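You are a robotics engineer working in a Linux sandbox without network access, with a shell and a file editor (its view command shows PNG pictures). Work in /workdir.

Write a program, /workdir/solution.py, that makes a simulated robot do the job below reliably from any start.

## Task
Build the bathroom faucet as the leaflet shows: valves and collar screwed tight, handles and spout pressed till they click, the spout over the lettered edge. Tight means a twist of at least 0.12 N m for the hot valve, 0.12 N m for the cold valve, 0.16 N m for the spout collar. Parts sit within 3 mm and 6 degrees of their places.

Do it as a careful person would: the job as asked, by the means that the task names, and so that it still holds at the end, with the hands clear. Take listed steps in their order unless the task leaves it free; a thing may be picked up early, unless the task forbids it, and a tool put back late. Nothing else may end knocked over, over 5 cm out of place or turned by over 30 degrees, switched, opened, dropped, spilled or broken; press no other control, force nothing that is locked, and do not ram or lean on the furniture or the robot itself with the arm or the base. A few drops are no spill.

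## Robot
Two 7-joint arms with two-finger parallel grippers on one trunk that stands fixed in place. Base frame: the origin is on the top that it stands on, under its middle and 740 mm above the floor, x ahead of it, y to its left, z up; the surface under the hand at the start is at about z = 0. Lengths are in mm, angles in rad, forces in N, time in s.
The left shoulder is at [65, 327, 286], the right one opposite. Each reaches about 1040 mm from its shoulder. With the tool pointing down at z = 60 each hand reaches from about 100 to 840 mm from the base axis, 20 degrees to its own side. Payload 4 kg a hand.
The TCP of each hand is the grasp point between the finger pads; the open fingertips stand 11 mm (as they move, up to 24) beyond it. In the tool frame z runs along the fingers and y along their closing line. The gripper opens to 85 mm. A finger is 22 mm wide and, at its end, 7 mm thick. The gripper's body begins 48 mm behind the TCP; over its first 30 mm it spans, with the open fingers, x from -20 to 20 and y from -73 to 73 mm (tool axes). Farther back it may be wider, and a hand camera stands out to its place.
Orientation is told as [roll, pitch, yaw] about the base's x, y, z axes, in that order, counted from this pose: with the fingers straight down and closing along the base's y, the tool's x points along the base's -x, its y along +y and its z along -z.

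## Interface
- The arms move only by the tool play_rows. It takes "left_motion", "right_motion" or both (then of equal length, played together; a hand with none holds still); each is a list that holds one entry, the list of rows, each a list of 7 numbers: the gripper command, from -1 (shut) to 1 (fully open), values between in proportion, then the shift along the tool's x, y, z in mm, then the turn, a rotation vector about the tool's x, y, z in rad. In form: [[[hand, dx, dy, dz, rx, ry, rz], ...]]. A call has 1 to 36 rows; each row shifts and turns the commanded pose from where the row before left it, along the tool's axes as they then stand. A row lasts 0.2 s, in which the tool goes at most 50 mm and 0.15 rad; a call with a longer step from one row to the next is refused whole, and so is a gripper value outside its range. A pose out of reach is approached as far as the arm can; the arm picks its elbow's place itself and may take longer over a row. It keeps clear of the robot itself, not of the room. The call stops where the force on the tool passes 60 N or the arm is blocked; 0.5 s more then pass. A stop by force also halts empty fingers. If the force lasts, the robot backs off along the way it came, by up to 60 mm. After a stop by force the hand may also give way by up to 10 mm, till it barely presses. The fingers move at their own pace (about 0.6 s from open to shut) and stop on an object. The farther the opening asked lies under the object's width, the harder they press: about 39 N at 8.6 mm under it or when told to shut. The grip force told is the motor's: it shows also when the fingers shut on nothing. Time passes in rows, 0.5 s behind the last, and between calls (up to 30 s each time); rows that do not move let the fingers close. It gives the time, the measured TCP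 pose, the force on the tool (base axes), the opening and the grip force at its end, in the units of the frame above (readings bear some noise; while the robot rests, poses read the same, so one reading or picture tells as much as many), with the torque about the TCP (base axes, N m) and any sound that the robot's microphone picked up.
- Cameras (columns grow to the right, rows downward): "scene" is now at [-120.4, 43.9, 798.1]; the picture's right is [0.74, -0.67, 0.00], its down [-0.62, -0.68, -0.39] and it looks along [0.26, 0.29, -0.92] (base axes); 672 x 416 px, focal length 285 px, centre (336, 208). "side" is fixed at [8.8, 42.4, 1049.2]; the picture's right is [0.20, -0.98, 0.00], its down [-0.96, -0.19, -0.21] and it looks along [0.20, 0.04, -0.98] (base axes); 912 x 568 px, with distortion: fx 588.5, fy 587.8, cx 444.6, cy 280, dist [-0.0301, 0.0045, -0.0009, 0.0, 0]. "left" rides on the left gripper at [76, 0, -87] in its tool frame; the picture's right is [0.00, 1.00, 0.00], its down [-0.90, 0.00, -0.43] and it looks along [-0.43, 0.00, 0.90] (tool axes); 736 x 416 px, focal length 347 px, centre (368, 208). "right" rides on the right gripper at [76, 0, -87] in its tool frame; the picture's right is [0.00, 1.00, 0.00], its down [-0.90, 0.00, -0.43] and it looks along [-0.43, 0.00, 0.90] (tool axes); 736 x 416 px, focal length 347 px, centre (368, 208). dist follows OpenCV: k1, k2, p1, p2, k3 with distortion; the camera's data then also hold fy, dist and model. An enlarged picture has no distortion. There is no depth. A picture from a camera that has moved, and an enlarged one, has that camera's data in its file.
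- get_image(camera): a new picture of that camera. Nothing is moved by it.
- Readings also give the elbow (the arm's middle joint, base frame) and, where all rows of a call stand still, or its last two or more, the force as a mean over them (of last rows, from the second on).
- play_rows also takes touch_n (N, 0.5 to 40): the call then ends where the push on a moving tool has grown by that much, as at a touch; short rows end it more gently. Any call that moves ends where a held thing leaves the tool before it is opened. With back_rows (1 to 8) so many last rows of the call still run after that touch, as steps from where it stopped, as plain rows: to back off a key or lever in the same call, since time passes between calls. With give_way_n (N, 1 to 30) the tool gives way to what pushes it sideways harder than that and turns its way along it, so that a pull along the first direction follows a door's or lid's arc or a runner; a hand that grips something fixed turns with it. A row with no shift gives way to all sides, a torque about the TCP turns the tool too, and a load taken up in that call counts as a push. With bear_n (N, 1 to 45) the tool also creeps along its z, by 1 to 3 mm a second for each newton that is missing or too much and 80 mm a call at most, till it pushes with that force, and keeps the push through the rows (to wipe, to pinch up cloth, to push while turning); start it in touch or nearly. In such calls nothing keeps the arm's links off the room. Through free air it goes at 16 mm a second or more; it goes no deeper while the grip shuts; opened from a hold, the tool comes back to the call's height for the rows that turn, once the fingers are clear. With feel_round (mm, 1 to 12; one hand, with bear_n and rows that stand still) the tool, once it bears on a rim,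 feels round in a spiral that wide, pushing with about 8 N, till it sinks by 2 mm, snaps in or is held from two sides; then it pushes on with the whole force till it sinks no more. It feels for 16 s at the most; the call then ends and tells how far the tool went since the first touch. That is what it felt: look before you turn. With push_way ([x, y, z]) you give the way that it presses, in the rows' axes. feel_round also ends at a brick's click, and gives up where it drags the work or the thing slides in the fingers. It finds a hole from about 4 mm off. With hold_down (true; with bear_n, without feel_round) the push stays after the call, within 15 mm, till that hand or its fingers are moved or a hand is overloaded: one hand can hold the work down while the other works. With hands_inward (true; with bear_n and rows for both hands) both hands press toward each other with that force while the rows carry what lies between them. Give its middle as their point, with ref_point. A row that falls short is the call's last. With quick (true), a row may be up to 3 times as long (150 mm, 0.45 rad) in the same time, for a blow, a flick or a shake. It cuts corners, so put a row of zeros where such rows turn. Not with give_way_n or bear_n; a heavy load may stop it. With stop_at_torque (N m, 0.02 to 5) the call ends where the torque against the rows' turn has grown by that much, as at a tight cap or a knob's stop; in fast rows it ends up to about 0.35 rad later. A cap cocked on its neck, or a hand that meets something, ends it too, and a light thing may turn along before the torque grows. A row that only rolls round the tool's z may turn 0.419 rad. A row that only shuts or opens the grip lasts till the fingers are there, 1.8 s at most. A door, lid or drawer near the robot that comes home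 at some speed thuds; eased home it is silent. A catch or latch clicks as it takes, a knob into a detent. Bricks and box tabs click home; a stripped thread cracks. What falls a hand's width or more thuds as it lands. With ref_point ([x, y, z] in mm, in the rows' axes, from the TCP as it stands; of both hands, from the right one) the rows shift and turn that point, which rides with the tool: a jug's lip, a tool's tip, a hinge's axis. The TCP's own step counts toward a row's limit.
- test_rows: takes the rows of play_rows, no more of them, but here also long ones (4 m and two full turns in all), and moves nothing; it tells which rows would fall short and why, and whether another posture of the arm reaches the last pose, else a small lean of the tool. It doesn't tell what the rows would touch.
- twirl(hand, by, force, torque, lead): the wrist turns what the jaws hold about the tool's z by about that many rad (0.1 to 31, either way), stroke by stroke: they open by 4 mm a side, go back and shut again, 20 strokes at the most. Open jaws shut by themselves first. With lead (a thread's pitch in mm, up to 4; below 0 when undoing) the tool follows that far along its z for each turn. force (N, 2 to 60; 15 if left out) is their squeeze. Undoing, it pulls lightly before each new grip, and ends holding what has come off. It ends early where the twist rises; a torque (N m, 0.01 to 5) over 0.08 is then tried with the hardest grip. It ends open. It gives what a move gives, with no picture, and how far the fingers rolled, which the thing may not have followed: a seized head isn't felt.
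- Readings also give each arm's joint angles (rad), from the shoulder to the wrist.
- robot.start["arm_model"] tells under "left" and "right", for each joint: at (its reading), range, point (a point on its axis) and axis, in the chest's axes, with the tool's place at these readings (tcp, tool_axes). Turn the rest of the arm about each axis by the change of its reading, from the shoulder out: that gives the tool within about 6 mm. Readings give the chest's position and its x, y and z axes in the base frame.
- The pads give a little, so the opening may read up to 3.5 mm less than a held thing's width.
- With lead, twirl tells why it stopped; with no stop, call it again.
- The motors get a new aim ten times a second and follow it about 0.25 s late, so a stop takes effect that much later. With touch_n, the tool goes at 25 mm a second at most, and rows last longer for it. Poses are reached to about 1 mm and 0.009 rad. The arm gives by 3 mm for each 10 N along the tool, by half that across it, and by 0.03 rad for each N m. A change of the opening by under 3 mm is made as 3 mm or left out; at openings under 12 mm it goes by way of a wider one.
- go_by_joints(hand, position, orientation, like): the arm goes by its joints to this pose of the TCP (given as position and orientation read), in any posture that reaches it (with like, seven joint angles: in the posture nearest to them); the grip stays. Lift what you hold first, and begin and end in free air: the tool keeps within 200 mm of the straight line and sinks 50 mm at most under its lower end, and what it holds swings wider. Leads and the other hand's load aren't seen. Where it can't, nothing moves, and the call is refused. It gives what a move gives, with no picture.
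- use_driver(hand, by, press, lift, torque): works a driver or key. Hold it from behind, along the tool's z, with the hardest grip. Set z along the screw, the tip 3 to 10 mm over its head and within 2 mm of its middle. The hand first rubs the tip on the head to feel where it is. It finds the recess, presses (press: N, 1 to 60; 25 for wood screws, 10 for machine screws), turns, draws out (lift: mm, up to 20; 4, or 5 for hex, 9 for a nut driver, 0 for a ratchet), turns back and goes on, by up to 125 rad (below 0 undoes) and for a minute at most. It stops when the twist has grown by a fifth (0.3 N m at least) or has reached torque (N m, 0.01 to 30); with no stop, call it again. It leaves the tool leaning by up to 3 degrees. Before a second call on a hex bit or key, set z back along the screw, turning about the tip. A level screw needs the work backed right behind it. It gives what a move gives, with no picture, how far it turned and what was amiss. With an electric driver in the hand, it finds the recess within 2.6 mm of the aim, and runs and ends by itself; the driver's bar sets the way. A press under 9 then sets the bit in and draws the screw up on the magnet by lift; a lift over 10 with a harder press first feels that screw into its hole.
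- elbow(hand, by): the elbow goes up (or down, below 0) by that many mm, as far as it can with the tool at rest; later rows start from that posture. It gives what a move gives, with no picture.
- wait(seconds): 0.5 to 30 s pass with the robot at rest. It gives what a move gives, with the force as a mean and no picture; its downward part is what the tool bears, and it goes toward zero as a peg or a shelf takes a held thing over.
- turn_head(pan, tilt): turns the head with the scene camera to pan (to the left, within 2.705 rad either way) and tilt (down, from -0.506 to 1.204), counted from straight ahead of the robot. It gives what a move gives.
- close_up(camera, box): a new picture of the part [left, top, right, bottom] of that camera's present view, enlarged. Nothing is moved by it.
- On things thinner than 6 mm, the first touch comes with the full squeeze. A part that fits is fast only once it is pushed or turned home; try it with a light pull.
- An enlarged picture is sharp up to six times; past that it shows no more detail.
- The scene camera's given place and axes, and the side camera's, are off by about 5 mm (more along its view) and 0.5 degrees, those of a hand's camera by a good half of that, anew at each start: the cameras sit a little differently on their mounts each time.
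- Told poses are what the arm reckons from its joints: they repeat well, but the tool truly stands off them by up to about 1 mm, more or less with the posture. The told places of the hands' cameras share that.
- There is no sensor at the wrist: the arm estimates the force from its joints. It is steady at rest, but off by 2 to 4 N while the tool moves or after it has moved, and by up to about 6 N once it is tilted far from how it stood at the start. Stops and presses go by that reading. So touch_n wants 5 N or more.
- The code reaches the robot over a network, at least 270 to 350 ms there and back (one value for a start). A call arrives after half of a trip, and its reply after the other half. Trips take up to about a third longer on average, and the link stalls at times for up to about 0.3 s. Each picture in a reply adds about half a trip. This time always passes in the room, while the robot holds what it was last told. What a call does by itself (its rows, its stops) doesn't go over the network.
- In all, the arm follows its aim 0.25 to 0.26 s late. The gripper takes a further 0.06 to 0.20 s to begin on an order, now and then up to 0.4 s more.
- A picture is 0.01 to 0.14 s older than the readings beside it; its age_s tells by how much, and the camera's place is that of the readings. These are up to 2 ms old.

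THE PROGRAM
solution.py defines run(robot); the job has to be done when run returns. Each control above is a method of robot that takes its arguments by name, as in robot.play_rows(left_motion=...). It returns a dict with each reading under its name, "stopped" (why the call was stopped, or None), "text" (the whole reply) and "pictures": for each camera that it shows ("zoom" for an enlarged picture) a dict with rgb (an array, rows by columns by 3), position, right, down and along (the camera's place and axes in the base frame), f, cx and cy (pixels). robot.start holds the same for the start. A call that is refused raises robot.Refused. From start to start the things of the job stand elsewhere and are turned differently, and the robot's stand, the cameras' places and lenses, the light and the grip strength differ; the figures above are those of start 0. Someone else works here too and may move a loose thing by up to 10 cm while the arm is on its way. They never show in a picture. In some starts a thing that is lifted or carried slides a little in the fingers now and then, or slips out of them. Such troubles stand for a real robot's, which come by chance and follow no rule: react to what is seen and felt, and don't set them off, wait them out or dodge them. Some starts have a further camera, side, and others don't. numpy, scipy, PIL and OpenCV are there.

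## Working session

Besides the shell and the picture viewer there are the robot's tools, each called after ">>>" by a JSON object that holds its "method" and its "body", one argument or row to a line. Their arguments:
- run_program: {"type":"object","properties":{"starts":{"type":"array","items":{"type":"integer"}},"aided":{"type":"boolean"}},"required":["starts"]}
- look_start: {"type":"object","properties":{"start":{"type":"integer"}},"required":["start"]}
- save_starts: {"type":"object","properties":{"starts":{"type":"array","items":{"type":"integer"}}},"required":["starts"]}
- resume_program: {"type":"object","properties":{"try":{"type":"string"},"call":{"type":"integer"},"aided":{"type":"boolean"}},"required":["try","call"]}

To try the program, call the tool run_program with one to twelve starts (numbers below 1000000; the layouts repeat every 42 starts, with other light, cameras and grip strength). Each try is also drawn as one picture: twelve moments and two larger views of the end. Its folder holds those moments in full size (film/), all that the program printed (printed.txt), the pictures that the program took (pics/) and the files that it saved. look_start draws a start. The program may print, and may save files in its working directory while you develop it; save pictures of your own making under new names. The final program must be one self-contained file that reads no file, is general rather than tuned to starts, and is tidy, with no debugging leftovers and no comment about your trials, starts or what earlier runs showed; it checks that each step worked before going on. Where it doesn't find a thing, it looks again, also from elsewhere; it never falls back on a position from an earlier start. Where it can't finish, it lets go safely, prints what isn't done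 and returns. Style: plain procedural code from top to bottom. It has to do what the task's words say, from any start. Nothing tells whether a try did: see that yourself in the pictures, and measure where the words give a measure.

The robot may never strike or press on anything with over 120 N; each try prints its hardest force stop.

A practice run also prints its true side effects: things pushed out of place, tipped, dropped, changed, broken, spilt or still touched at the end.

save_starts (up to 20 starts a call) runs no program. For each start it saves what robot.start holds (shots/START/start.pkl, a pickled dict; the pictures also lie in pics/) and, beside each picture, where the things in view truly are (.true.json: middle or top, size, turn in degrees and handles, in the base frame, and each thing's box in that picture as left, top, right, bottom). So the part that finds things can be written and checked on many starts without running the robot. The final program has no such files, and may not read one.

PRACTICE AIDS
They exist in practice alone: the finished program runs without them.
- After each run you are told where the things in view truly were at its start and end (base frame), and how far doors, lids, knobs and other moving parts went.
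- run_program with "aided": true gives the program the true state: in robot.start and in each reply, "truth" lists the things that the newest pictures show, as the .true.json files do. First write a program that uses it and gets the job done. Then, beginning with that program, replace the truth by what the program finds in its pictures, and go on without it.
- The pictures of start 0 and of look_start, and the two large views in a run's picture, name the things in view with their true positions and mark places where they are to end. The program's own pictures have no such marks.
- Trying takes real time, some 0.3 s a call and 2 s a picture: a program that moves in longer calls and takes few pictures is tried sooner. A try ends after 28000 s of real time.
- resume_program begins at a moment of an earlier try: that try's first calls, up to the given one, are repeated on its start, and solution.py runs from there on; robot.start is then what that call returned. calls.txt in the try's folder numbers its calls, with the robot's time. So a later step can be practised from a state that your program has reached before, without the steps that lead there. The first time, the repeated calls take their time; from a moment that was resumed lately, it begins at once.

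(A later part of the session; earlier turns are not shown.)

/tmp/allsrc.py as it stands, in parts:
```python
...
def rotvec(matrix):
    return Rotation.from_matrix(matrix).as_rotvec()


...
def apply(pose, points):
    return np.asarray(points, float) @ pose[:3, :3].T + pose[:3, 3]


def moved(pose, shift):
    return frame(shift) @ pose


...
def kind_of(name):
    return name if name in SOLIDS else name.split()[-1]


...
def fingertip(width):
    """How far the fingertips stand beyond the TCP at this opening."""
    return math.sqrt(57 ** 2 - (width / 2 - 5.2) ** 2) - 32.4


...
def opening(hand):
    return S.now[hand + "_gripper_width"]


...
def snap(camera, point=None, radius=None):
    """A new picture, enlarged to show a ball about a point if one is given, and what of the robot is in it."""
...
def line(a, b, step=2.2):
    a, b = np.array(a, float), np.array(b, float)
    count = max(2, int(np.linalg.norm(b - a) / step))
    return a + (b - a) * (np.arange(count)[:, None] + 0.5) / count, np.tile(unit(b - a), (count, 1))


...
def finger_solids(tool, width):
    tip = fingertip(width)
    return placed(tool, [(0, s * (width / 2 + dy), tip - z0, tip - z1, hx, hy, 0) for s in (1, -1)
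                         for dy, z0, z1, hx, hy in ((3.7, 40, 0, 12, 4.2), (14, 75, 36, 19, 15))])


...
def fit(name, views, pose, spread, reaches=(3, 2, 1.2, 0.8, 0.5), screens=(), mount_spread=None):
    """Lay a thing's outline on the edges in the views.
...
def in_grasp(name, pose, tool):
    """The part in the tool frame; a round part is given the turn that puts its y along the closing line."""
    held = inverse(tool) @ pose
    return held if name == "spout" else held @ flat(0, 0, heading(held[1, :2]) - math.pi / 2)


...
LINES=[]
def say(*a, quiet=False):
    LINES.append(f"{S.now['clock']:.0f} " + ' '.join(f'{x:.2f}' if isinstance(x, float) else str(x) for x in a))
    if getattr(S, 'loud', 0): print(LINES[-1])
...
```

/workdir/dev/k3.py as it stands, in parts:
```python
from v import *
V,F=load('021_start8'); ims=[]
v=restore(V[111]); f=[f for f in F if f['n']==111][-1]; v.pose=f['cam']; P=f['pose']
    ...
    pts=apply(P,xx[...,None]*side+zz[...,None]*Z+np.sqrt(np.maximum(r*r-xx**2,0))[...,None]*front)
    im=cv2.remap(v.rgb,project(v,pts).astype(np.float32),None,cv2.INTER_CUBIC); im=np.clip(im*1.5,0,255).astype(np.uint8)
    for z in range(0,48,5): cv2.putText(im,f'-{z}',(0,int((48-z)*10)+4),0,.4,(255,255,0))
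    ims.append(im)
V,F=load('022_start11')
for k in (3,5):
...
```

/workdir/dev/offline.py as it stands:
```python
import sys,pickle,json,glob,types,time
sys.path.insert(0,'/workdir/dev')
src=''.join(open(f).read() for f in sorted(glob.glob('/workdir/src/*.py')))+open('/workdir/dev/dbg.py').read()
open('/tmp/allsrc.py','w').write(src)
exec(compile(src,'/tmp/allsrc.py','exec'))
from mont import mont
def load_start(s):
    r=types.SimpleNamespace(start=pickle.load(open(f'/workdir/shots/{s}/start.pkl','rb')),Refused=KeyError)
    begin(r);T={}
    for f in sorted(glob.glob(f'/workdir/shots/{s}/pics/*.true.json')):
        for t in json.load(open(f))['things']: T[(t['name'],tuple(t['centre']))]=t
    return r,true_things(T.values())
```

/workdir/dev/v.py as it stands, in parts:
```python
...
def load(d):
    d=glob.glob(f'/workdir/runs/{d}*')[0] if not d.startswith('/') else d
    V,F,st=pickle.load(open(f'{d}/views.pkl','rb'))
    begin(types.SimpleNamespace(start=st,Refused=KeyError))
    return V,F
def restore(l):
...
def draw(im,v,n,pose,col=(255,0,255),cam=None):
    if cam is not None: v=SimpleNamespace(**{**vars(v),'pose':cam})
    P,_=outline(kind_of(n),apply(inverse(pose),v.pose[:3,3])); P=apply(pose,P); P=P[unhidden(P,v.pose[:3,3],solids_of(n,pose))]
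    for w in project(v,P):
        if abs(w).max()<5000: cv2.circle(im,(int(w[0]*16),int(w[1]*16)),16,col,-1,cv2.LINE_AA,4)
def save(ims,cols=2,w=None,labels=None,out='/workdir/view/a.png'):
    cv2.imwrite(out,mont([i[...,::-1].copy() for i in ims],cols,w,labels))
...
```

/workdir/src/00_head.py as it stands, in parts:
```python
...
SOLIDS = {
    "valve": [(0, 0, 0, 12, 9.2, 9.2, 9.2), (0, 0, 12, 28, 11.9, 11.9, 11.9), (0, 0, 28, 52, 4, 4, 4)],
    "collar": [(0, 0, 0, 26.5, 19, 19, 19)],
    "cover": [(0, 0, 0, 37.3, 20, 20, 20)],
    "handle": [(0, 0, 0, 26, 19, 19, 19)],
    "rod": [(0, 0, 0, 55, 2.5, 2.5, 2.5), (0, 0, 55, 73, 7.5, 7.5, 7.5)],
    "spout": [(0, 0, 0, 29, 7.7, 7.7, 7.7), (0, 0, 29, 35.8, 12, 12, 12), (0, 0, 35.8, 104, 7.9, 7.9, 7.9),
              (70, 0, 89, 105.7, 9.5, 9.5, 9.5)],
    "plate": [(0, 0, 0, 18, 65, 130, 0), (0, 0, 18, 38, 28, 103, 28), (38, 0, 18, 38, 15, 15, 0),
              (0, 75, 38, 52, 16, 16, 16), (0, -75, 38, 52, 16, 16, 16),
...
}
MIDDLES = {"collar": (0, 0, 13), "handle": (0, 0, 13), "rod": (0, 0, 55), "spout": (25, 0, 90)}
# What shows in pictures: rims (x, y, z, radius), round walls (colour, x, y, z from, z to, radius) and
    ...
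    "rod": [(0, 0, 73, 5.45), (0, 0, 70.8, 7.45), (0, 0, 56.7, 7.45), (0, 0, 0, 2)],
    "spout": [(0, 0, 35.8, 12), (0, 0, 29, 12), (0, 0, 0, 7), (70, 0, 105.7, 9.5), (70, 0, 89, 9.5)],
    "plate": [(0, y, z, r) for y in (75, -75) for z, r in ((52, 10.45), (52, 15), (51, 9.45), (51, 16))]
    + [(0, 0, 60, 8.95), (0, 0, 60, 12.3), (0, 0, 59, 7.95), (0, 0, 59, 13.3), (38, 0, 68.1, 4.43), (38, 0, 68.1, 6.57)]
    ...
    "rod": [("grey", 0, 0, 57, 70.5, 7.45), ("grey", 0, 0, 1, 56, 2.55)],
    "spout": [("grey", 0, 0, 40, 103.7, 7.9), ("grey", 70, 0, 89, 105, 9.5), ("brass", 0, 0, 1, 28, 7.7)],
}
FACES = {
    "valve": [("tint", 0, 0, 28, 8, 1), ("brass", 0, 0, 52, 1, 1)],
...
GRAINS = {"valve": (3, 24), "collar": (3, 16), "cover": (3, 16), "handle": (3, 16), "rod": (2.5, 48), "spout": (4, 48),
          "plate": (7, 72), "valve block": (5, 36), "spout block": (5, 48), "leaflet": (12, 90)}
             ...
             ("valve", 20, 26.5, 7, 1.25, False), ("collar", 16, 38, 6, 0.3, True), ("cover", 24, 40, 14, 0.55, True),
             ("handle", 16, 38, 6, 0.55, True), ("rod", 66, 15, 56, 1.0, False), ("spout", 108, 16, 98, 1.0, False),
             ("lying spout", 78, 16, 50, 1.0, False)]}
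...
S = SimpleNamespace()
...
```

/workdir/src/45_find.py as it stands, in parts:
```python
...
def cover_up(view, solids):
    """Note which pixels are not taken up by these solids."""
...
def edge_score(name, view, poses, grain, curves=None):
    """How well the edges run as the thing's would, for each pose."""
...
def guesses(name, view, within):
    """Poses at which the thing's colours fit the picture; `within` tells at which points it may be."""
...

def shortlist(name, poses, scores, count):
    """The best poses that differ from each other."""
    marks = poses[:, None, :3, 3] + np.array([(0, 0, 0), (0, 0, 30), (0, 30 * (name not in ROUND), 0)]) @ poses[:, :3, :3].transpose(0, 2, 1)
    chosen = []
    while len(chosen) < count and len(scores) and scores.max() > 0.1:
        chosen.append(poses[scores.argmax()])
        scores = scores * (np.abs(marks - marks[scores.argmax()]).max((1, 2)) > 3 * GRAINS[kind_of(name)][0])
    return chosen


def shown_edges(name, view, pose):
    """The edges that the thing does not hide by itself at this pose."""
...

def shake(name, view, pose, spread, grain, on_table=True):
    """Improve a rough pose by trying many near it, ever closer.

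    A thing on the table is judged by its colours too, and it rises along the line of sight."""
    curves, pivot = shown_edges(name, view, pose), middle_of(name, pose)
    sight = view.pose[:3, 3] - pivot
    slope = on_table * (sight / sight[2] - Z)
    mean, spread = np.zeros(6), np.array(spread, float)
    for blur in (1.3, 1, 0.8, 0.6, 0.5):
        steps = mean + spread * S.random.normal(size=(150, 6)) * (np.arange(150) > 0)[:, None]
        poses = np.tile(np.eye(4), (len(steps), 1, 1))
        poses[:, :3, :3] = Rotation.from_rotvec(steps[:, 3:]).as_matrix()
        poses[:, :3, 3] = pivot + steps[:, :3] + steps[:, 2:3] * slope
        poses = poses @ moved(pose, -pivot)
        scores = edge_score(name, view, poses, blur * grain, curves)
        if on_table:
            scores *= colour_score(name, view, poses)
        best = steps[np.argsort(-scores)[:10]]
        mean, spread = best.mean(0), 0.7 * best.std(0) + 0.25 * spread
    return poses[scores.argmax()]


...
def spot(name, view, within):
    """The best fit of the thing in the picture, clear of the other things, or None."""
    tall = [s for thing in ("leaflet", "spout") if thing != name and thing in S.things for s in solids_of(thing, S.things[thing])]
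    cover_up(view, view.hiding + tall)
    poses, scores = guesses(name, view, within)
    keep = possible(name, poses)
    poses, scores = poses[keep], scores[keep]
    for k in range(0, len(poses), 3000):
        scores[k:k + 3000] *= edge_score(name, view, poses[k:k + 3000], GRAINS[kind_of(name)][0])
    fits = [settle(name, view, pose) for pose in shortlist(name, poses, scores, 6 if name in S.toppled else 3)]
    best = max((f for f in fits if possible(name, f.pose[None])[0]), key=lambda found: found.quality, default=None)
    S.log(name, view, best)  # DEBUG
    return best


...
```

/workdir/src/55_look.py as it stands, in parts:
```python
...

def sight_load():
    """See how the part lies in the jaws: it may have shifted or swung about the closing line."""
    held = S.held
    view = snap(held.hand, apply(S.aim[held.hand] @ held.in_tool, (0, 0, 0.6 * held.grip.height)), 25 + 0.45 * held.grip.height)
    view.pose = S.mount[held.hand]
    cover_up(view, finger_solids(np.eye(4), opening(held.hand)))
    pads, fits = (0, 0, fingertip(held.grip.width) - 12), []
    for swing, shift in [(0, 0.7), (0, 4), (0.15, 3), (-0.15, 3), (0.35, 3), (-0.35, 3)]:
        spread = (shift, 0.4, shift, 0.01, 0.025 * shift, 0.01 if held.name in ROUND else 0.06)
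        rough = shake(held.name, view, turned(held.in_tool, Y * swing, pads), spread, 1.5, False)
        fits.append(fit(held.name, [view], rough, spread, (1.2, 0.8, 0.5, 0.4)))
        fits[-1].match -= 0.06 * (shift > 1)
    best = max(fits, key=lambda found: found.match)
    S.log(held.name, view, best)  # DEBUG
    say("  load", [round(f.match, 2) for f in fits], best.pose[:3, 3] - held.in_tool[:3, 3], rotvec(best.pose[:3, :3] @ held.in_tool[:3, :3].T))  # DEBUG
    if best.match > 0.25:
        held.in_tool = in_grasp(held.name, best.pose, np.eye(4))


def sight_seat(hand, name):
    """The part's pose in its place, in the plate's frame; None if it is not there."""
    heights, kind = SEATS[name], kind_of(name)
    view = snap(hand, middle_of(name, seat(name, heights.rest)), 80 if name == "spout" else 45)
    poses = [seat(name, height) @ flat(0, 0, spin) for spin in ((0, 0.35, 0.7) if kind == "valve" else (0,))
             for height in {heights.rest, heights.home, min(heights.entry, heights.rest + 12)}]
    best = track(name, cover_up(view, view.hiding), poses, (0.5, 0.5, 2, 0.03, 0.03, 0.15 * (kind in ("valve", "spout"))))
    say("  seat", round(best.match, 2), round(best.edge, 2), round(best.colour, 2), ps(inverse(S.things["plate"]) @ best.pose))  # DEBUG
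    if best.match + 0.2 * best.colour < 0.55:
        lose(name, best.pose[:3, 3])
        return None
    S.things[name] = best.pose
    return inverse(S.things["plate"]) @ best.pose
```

View /workdir/view/a.png

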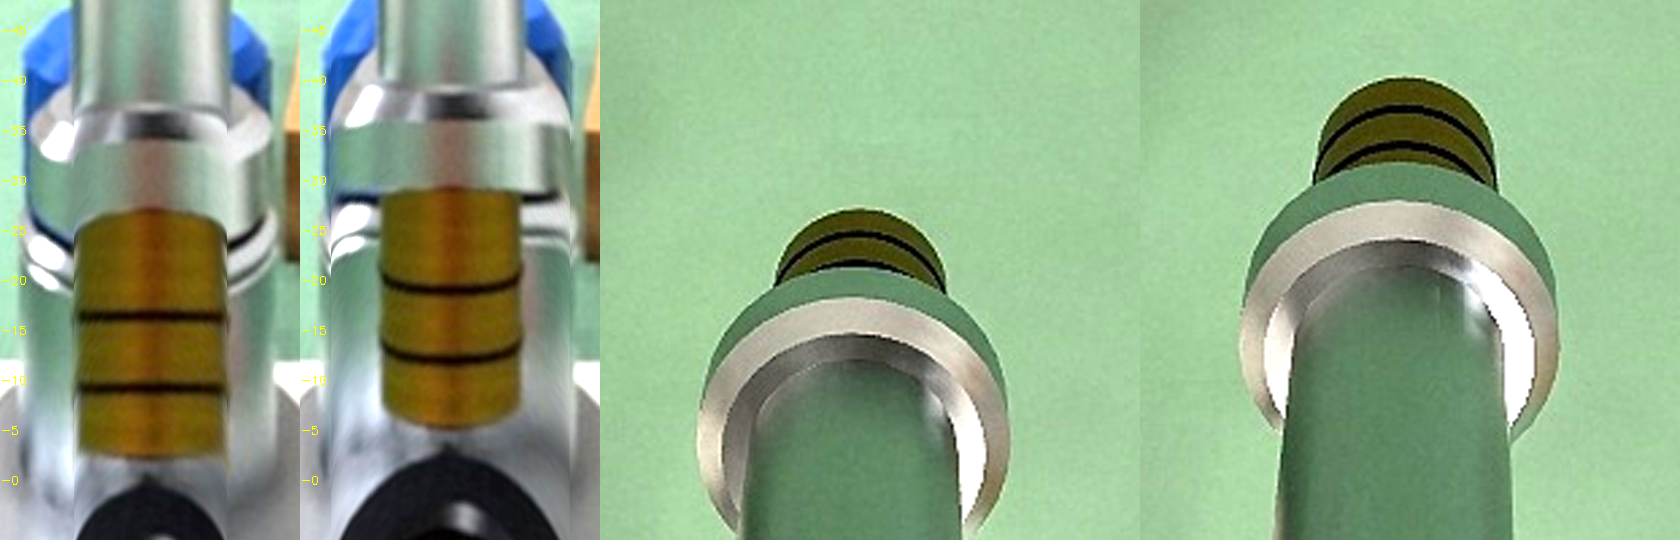

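```bash
cd /workdir && python3 - <<'E'
p='src/00_head.py'; s=open(p).read()
s=s.replace('''    "spout": [(0, 0, 0, 29, 7.7, 7.7, 7.7), (0, 0, 29, 35.8, 12, 12, 12), (0, 0, 35.8, 104, 7.9, 7.9, 7.9),
              (70, 0, 89, 105.7, 9.5, 9.5, 9.5)],
''','''    "spout end": [(0, 0, 0, 29, 7.7, 7.7, 7.7), (0, 0, 29, 35.8, 12, 12, 12), (0, 0, 35.8, 104, 7.9, 7.9, 7.9)],
''')
s=s.replace('''MIDDLES = {''','''SOLIDS["spout"] = SOLIDS["spout end"] + [(70, 0, 89, 105.7, 9.5, 9.5, 9.5)]
MIDDLES = {''')
s=s.replace('''    "spout": [(0, 0, 35.8, 12), (0, 0, 29, 12), (0, 0, 0, 7), (70, 0, 105.7, 9.5), (70, 0, 89, 9.5)],
''','''    "spout": [(0, 0, 35.8, 12), (0, 0, 29, 12), (0, 0, 2.2, 7.7), (70, 0, 105.7, 9.5), (70, 0, 89, 9.5)],
    "spout end": [(0, 0, z, r) for z, r in ((2.2, 7.7), (9.3, 7.8), (16.4, 7.8), (29, 12), (35.8, 12), (37.8, 10), (37.8, 7.9))],
''')
s=s.replace('''("brass", 0, 0, 1, 28, 7.7)],
}''','''("brass", 0, 0, 1, 28, 7.7)],
    "spout end": [("brass", 0, 0, 1, 28, 7.7), ("grey", 0, 0, 40, 62, 7.9)],
}''')
s=s.replace('("spout", 108, 16, 98, 1.0, False)','("spout", 92, 16, 80, 1.0, False)')
open(p,'w').write(s)
p='src/55_look.py'; s=open(p).read()
old=s[s.index('def sight_load():'):s.index('def sight_seat')]
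new='''def fit_load(view):
    """Fit the held part in the tool's frame: it may have shifted, or swung about the closing line."""
    held = S.held
    name = "spout end" if held.name == "spout" else held.name
    view.pose = S.mount[held.hand]
    cover_up(view, finger_solids(np.eye(4), opening(held.hand)))
    pads = np.array([0, 0, fingertip(held.grip.width) - 12])
    steps = S.random.normal(size=(5000, 6)) * (2, 0.4, 5, 0.01, 0.22, 0)
    poses = nudged(held.in_tool, steps, pads)
    scores = edge_score(name, view, poses, 1.5, shown_edges(name, view, held.in_tool)) * (1 - 0.3 * np.abs(steps[:, 4]))
    fits = []
    for pose in [held.in_tool] + shortlist(name, poses, scores, 4, 3):
        spread = (1, 0.4, 2, 0.01, 0.03, 0)
        fits.append(fit(name, [view], shake(name, view, pose, spread, 1.2, False), spread, (1.2, 0.8, 0.5, 0.4)))
    best = max(fits, key=lambda found: found.match + 0.06 * (found is fits[0]))
    S.log(name, view, best)  # DEBUG
    say("  load", [round(f.match, 2) for f in fits], best.pose[:3, 3] - held.in_tool[:3, 3], rotvec(best.pose[:3, :3] @ held.in_tool[:3, :3].T))  # DEBUG
    return best


def sight_load():
    """See how the part lies in the jaws; tells whether it could be seen."""
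    held = S.held
    for size in (45, 90):
        height = 30 if held.name == "spout" else 0.6 * held.grip.height
        best = fit_load(snap(held.hand, apply(S.aim[held.hand] @ held.in_tool, (0, 0, height)), size))
        if best.match > 0.45:
            held.in_tool = in_grasp(held.name, best.pose, np.eye(4))
            return True
    return False


'''
s=s.replace(old,new)
open(p,'w').write(s)
p='src/45_find.py'; s=open(p).read()
s=s.replace('def shortlist(name, poses, scores, count):','def shortlist(name, poses, scores, count, apart):').replace("max((1, 2)) > 3 * GRAINS[kind_of(name)][0])","max((1, 2)) > apart)")
s=s.replace("shortlist(name, poses, scores, 6 if name in S.toppled else 3)]","shortlist(name, poses, scores, 6 if name in S.toppled else 3, 3 * grain)]")
s=s.replace("    poses, scores = guesses(name, view, within)\n","    poses, scores = guesses(name, view, within)\n    grain = GRAINS[kind_of(name)][0]\n").replace("poses[k:k + 3000], GRAINS[kind_of(name)][0])","poses[k:k + 3000], grain)")
s=s.replace('''        poses = np.tile(np.eye(4), (len(steps), 1, 1))
        poses[:, :3, :3] = Rotation.from_rotvec(steps[:, 3:]).as_matrix()
        poses[:, :3, 3] = pivot + steps[:, :3] + steps[:, 2:3] * slope
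        poses = poses @ moved(pose, -pivot)
''','''        poses = nudged(pose, steps + steps[:, 2:3] * np.r_[slope, 0, 0, 0], pivot)
''')
s=s.replace('''def shake(''','''def nudged(pose, steps, pivot):
    """The pose after each of the steps: a shift, and a turn about the pivot."""
    changes = np.tile(np.eye(4), (len(steps), 1, 1))
    changes[:, :3, :3] = Rotation.from_rotvec(steps[:, 3:]).as_matrix()
    changes[:, :3, 3] = pivot + steps[:, :3]
    return changes @ moved(pose, -pivot)


def shake(''')
open(p,'w').write(s)
E
cat > dev/k4.py <<'E'
from v import *
ims=[]
for d,ks in [('022_start11',[2,3,4,5,6,7,8]),('021_start8',[83,85,87,89,111])]:
    V,F=load(d); ref=V[ks[0]]['held']['in_tool']
    for k in ks:
        v=restore(V[k]); 
        if k!=111: S.held.in_tool=ref
        t=time.time(); f=fit_load(v); im=v.rgb.copy(); draw(im,v,'spout end',f.pose); ims.append(im)
        print(k,LINES[-1].replace('np.float32',''),'centre',apply(V[k]['tool']@f.pose,(34,0,75)).round(),round(time.time()-t,1))
save(ims,3,600)
E
cd dev; OMP_NUM_THREADS=1 python3 k4.py
```

```text
2 0   load [(0.63), (0.45), (0.57), (0.73), (0.56)] [ 3.88 -0.24  4.88] [ 0.    0.02 -0.  ] centre [220. 129. 153.] 0.3
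3 0   load [(0.67), (0.74), (0.87), (0.86), (0.7)] [ 9.2   0.03 -0.78] [ 0.    0.05 -0.  ] centre [470. -63. 119.] 0.3
4 0   load [(0.37), (0.54), (0.66), (0.58), (0.47)] [16.83 -0.15  0.33] [ 0.    0.19 -0.  ] centre [221. 130. 150.] 0.3
5 0   load [(0.16), (0.85), (0.83), (0.85), (0.79)] [22.13  0.12 -2.23] [-0.    0.19  0.  ] centre [472. -66. 115.] 0.3
6 0   load [(0.33), (0.86), (0.84), (0.69), (0.86)] [21.67 -0.09 -0.44] [0.   0.19 0.  ] centre [226. 129. 152.] 0.3
7 0   load [(0.16), (0.93), (0.92), (0.93), (0.67)] [39.42 -0.23 -5.22] [ 0.    0.37 -0.  ] centre [475. -70. 108.] 0.3
8 0   load [(0.23), np.float64(0.44), np.float64(0.69), np.float64(0.69), np.float64(0.52)] [ 55.1   -0.34 -12.89] [0.   0.52 0.  ] centre [242. 131. 145.] 0.3
83 0   load [(0.56), (0.44), (0.55), (0.4), (0.3)] [-1.37  0.19  2.98] [-0.   -0.02  0.  ] centre [268. 229. 157.] 0.2
85 0   load [(0.56), (0.53), (0.56), (0.53), (0.52)] [1.37 0.07 5.98] [ 0.    0.01 -0.  ] centre [278. 231. 156.] 0.3
87 0   load [(0.41), (0.6), (0.73), (0.58), (0.55)] [ 12.45   0.2  -11.14] [ 0.    0.16 -0.  ] centre [275. 230. 160.] 0.2
89 0   load [(0.41), (0.64), (0.48), (0.55), (0.55)] [ 9.94  0.4  -4.77] [-0.    0.16  0.  ] centre [264. 228. 164.] 0.3
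111 0   load [(0.8), (0.77), (0.8), (0.8), (0.8)] [ 1.48 -0.01 -3.49] [ 0.    0.04 -0.  ] centre [268. 229. 161.] 0.3
```

View /workdir/view/a.png

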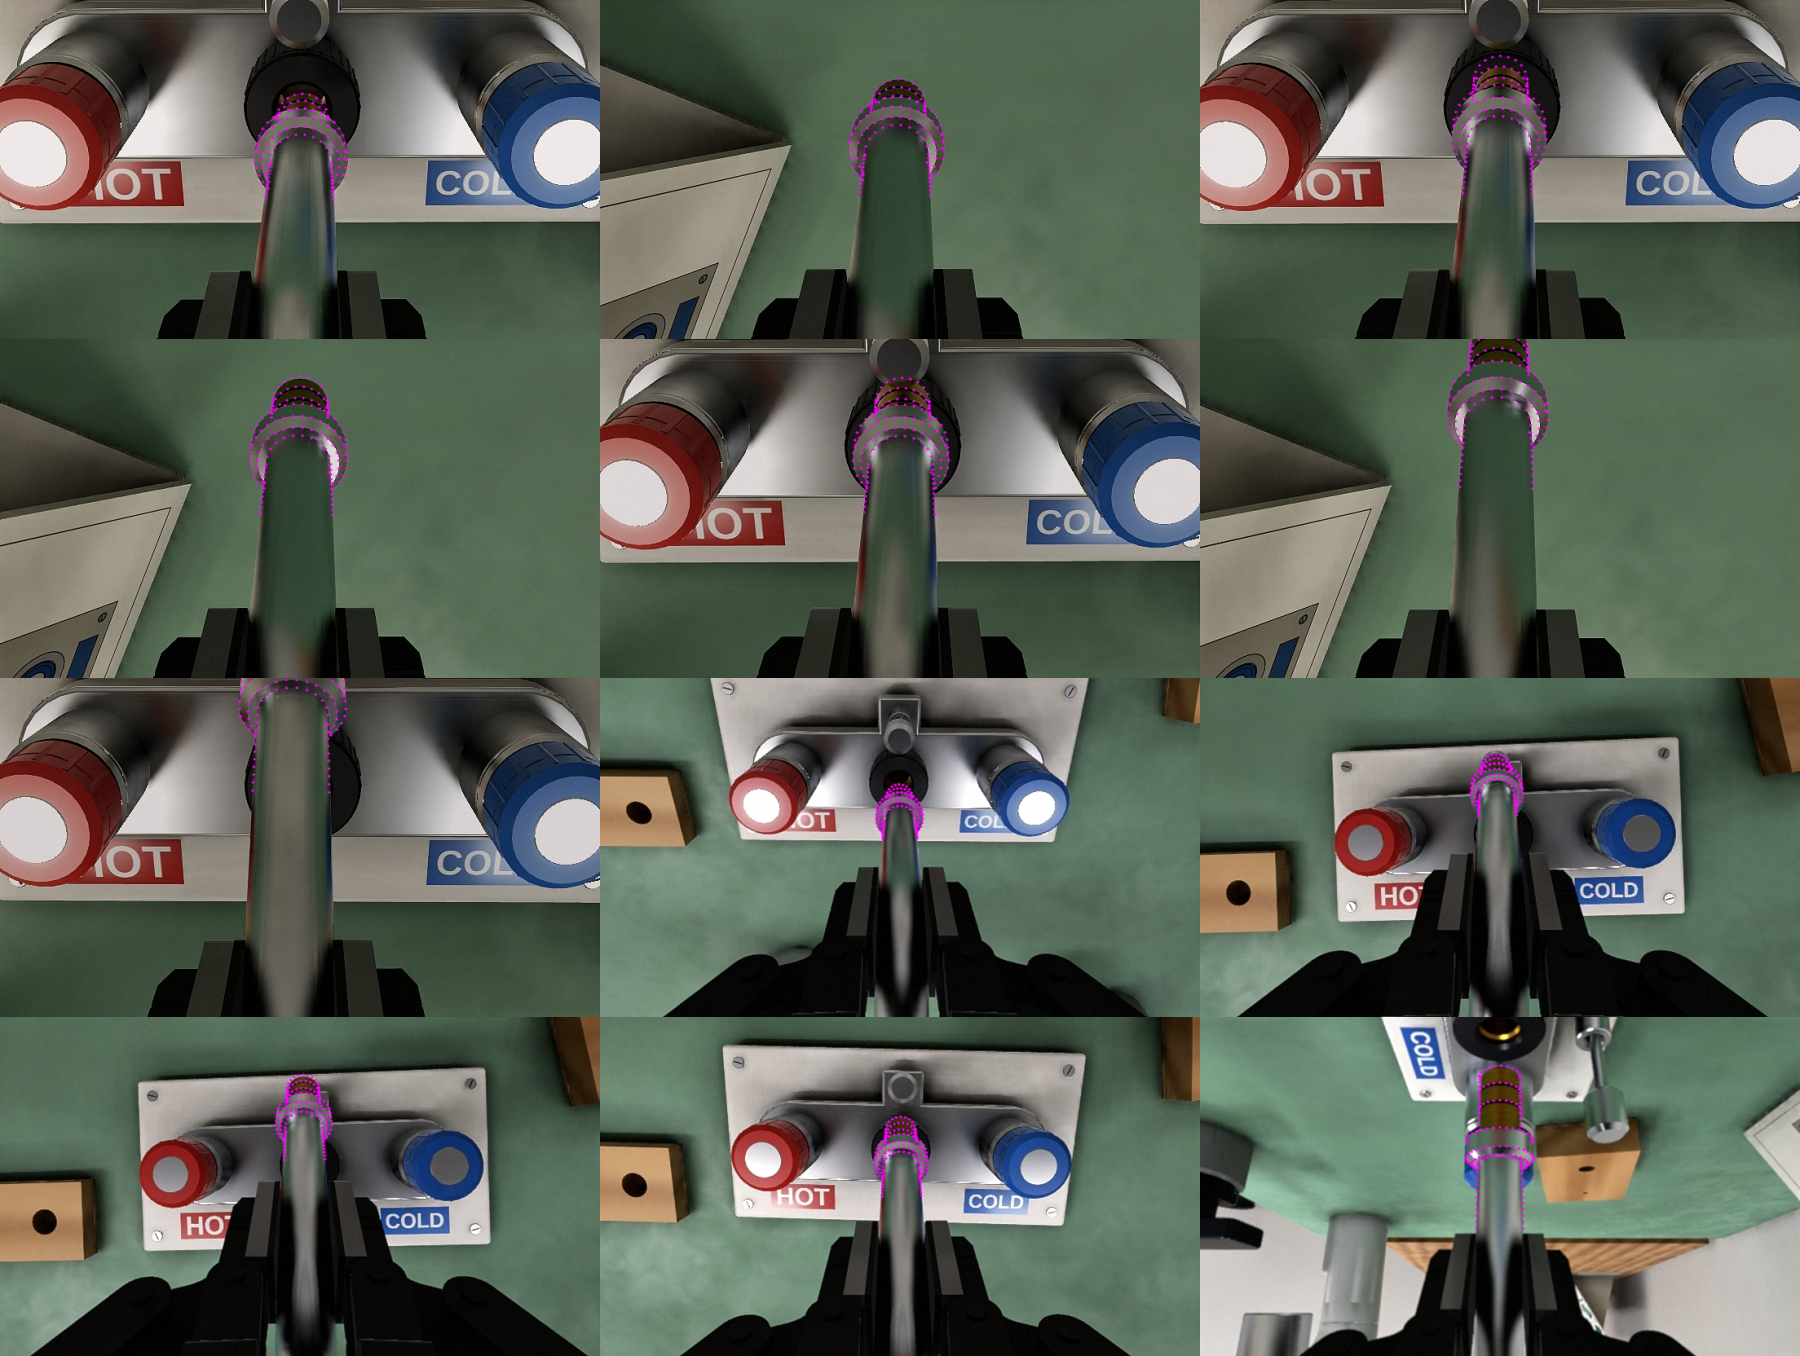

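```bash
cd /workdir && python3 - <<'E'
p='src/55_look.py'; s=open(p).read()
old=s[s.index('    steps = S.random.normal(size=(5000, 6))'):s.index('    best = max(fits, key=lambda found: found.match + 0.06')]
new='''    steps = S.random.normal(size=(9000, 6)) * (2, 0.5, 5, 0.01, 0.2, 0) * S.random.uniform(0.2, 1.3, (9000, 1))
    poses = nudged(held.in_tool, steps, pads)
    scores = edge_score(name, view, poses, 0.9, shown_edges(name, view, held.in_tool))
    spread = (1.5, 0.5, 2.5, 0.015, 0.04, 0)
    fits = [fit(name, [view], pose, spread, (1, 0.8, 0.6, 0.5, 0.4))
            for pose in [held.in_tool] + shortlist(name, poses, scores, 12, 2)]
'''
s=s.replace(old,new).replace("found.match + 0.06 * (found is fits[0])","found.match + 0.04 * (found is fits[0])")
open(p,'w').write(s)
E
cd dev; OMP_NUM_THREADS=1 python3 k4.py; cat > k5.py <<'E'
from v import *
for d in sys.argv[1:]:
    V,F=load(d)
    for f in F:
        l=V[f['n']]
        if l['held'] and l['held']['name']==f['name']!='spout' and np.allclose(f['cam'],l['mount'][l['tag']]):
            v=restore(l); t=time.time(); g=fit_load(v); print(f['n'],f['name'],round(f['match'],2),LINES[-1].replace('np.float32','').replace('np.float64','').replace('(','').replace(')','')[8:],'old',f['pose'][:3,3]-S.held.in_tool[:3,3])
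E
OMP_NUM_THREADS=1 python3 k5.py 021_start8 021_start9
```

```text
2 0   load [(0.38), (0.82), (0.8), (0.72), (0.56), (0.55), (0.48), (0.82), (0.83), (0.7), (0.39), (0.67), (0.59)] [ 5.81 -0.04 -0.62] [0.   0.02 0.  ] centre [221. 129. 159.] 0.3
3 0   load [(0.32), (0.85), (0.85), (0.89), (0.68), (0.7), (0.55), (0.68), (0.87), (0.71), (0.55), (0.71), (0.66)] [8.27 0.09 2.42] [0.   0.05 0.  ] centre [470. -62. 116.] 0.3
4 0   load [(0.38), (0.78), (0.65), (0.84), (0.64), (0.63), (0.78), (0.82), (0.56), (0.61), (0.53), (0.64), (0.58)] [13.12 -0.13  0.46] [ 0.   0.1 -0. ] centre [224. 130. 154.] 0.3
5 0   load [(0.18), (0.85), (0.87), (0.87), (0.67), (0.84), (0.85), (0.56), (0.81), (0.8), (0.83), (0.55), (0.64)] [21.38  0.07 -2.08] [ 0.    0.17 -0.  ] centre [472. -66. 116.] 0.3
6 0   load [(0.3), (0.83), (0.87), (0.83), (0.67), (0.82), (0.7), (0.79), (0.56), (0.62), (0.7), (0.65), (0.59)] [21.46 -0.06  0.68] [ 0.    0.19 -0.  ] centre [226. 130. 151.] 0.3
7 0   load [(0.1), (0.93), (0.88), (0.93), (0.93), (0.84), (0.88), (0.9), (0.71), (0.55), (0.86), (0.47), (0.53)] [39.65 -0.18 -7.45] [ 0.    0.36 -0.  ] centre [475. -71. 110.] 0.3
8 0   load [(0.25), np.float64(0.67), np.float64(0.56), np.float64(0.68), np.float64(0.5), np.float64(0.66), np.float64(0.56), np.float64(0.5), np.float64(0.45), np.float64(0.55), np.float64(0.43), np.float64(0.46), np.float64(0.52)] [ 53.96  -0.69 -11.24] [ 0.01  0.5  -0.  ] centre [242. 130. 145.] 0.3
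83 0   load [(0.6), (0.44), (0.38), (0.29), (0.39), (0.51), (0.61), (0.53), (0.49), (0.35), (0.33), (0.25), (0.43)] [ 0.32 -0.03  0.63] [-0.    0.01  0.  ] centre [268. 229. 158.] 0.3
85 0   load [(0.68), (0.58), (0.73), (0.55), (0.57), (0.7), (0.56), (0.62), (0.68), (0.73), (0.54), (0.7), (0.7)] [ 2.42  0.15 -1.35] [-0.    0.04 -0.  ] centre [275. 231. 162.] 0.3
87 0   load [(0.39), (0.6), (0.59), (0.54), (0.48), (0.49), (0.42), (0.47), (0.58), (0.51), (0.49), (0.4), (0.53)] [ 9.6   0.68 -7.97] [-0.01  0.12  0.  ] centre [276. 231. 159.] 0.3
89 0   load [(0.39), (0.67), (0.74), (0.52), (0.55), (0.55), (0.58), (0.77), (0.5), (0.49), (0.54), (0.47), (0.5)] [ 12.33   0.31 -10.62] [-0.    0.17 -0.  ] centre [265. 228. 170.] 0.3
111 0   load [(0.8), (0.79), (0.79), (0.79), (0.8), (0.79), (0.79), (0.81), (0.77), (0.79), (0.77), (0.63), (0.79)] [-0.24  0.04 -0.59] [-0.    0.01 -0.  ] centre [268. 228. 160.] 0.3
24 hot valve 0.68  [0.72, 0.69, 0.74, 0.72, 0.58, 0.74, 0.69, 0.6, 0.63, 0.65, 0.66, 0.52, 0.6] [-0.78 -0.14  1.25] [-0.   -0.02 -0.  ] old [-1.52 -0.33  2.19]
35 cold valve 0.68  [0.67, 0.48, 0.7, 0.48, 0.48, 0.36, 0.51, 0.7, 0.51, 0.46, 0.59, 0.64, 0.56] [-0.46 -0.11  0.18] [0. 0. 0.] old [-1.48 -0.31 -0.1 ]
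42 collar 0.81  [0.79, 0.8, 0.79, 0.77, 0.67, 0.62, 0.64, 0.66, 0.69, 0.59, 0.59, 0.44, 0.39] [-0.02 -0.24  0.35] [0. 0. 0.] old [ 0.05 -0.05  0.26]
49 first cover 0.9  [0.94, 0.93, 0.95, 0.94, 0.74, 0.75, 0.93, 0.63, 0.62, 0.59, 0.94, 0.55, 0.46] [ 0.1  -0.02 -0.01] [-0.  0.  0.] old [ 0.02 -0.01  0.09]
54 second cover 0.96  [0.99, 0.98, 0.99, 0.99, 0.99, 0.43, 0.74, 0.99, 0.64, 0.55, 0.53, 0.5, 0.54] [ 0.05 -0.07 -0.53] [-0. -0.  0.] old [-0.42 -0.01 -0.16]
59 hot handle 0.81  [0.82, 0.82, 0.81, 0.82, 0.57, 0.82, 0.81, 0.37, 0.38, 0.38, 0.42, 0.82, 0.52] [-0.73 -0.16  1.03] [-0. -0. -0.] old [-1.04 -0.38  1.17]
66 cold handle 0.83  [0.84, 0.82, 0.83, 0.83, 0.82, 0.83, 0.82, 0.83, 0.54, 0.41, 0.6, 0.71, 0.6] [-0.86 -0.16  1.91] [-0. -0. -0.] old [-0.64 -0.28  1.48]
73 rod 0.86  [0.85, 0.85, 0.76, 0.86, 0.79, 0.85, 0.82, 0.6, 0.78, 0.49, 0.79, 0.72, 0.6] [ 0.02 -0.01  0.67] [-0. -0.  0.] old [ 0.15 -0.12  0.23]
78 rod 0.66  [0.37, 0.6, 0.67, 0.65, 0.72, 0.68, 0.65, 0.56, 0.74, 0.61, 0.61, 0.58, 0.64] [ 5.65 -1.82  0.74] [ 0.02  0.08 -0.  ] old [ 5.38 -1.84  1.43]
20 hot valve 0.62  [0.68, 0.66, 0.59, 0.6, 0.59, 0.65, 0.6, 0.65, 0.63, 0.48, 0.55, 0.49, 0.68] [-0.32  0.01 -0.46] [ 0.   -0.01 -0.  ] old [-0.39  0.25  0.65]
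43 cold valve 0.76  [0.82, 0.81, 0.74, 0.76, 0.61, 0.75, 0.63, 0.51, 0.34, 0.69, 0.64, 0.73, 0.66] [-0.47 -0.02  0.49] [ 0.   -0.01  0.  ] old [-0.83 -0.05  0.73]
50 collar 0.88  [0.88, 0.86, 0.87, 0.86, 0.69, 0.69, 0.62, 0.75, 0.62, 0.87, 0.63, 0.51, 0.47] [-0.59  0.01  0.27] [ 0. -0. -0.] old [-0.59 -0.02  0.29]
60 first cover 0.96  [0.95, 0.95, 0.94, 0.72, 0.74, 0.78, 0.94, 0.95, 0.59, 0.55, 0.47, 0.55, 0.96] [-0.44  0.09  0.92] [0. 0. 0.] old [-0.56  0.04  1.14]
65 second cover 0.97  [0.95, 0.95, 0.95, 0.63, 0.75, 0.67, 0.95, 0.76, 0.69, 0.55, 0.44, 0.56, 0.61] [-0.75  0.19  0.61] [-0. -0. -0.] old [-0.94  0.24  0.81]
70 hot handle 0.89  [0.89, 0.9, 0.9, 0.9, 0.87, 0.9, 0.9, 0.4, 0.71, 0.68, 0.39, 0.54, 0.35] [ 0.09 -0.02  0.08] [ 0.  0. -0.] old [-0.06 -0.07  0.13]
77 cold handle 0.87  [0.89, 0.86, 0.86, 0.79, 0.88, 0.86, 0.73, 0.88, 0.87, 0.44, 0.46, 0.5, 0.58] [-0.35  0.02  0.62] [-0. -0. -0.] old [-0.68  0.06  0.79]
84 rod 0.85  [0.84, 0.84, 0.84, 0.81, 0.55, 0.8, 0.79, 0.84, 0.77, 0.63, 0.46, 0.69, 0.73] [-0.38 -0.03  0.78] [ 0. -0. -0.] old [-0.13 -0.23  0.13]
```

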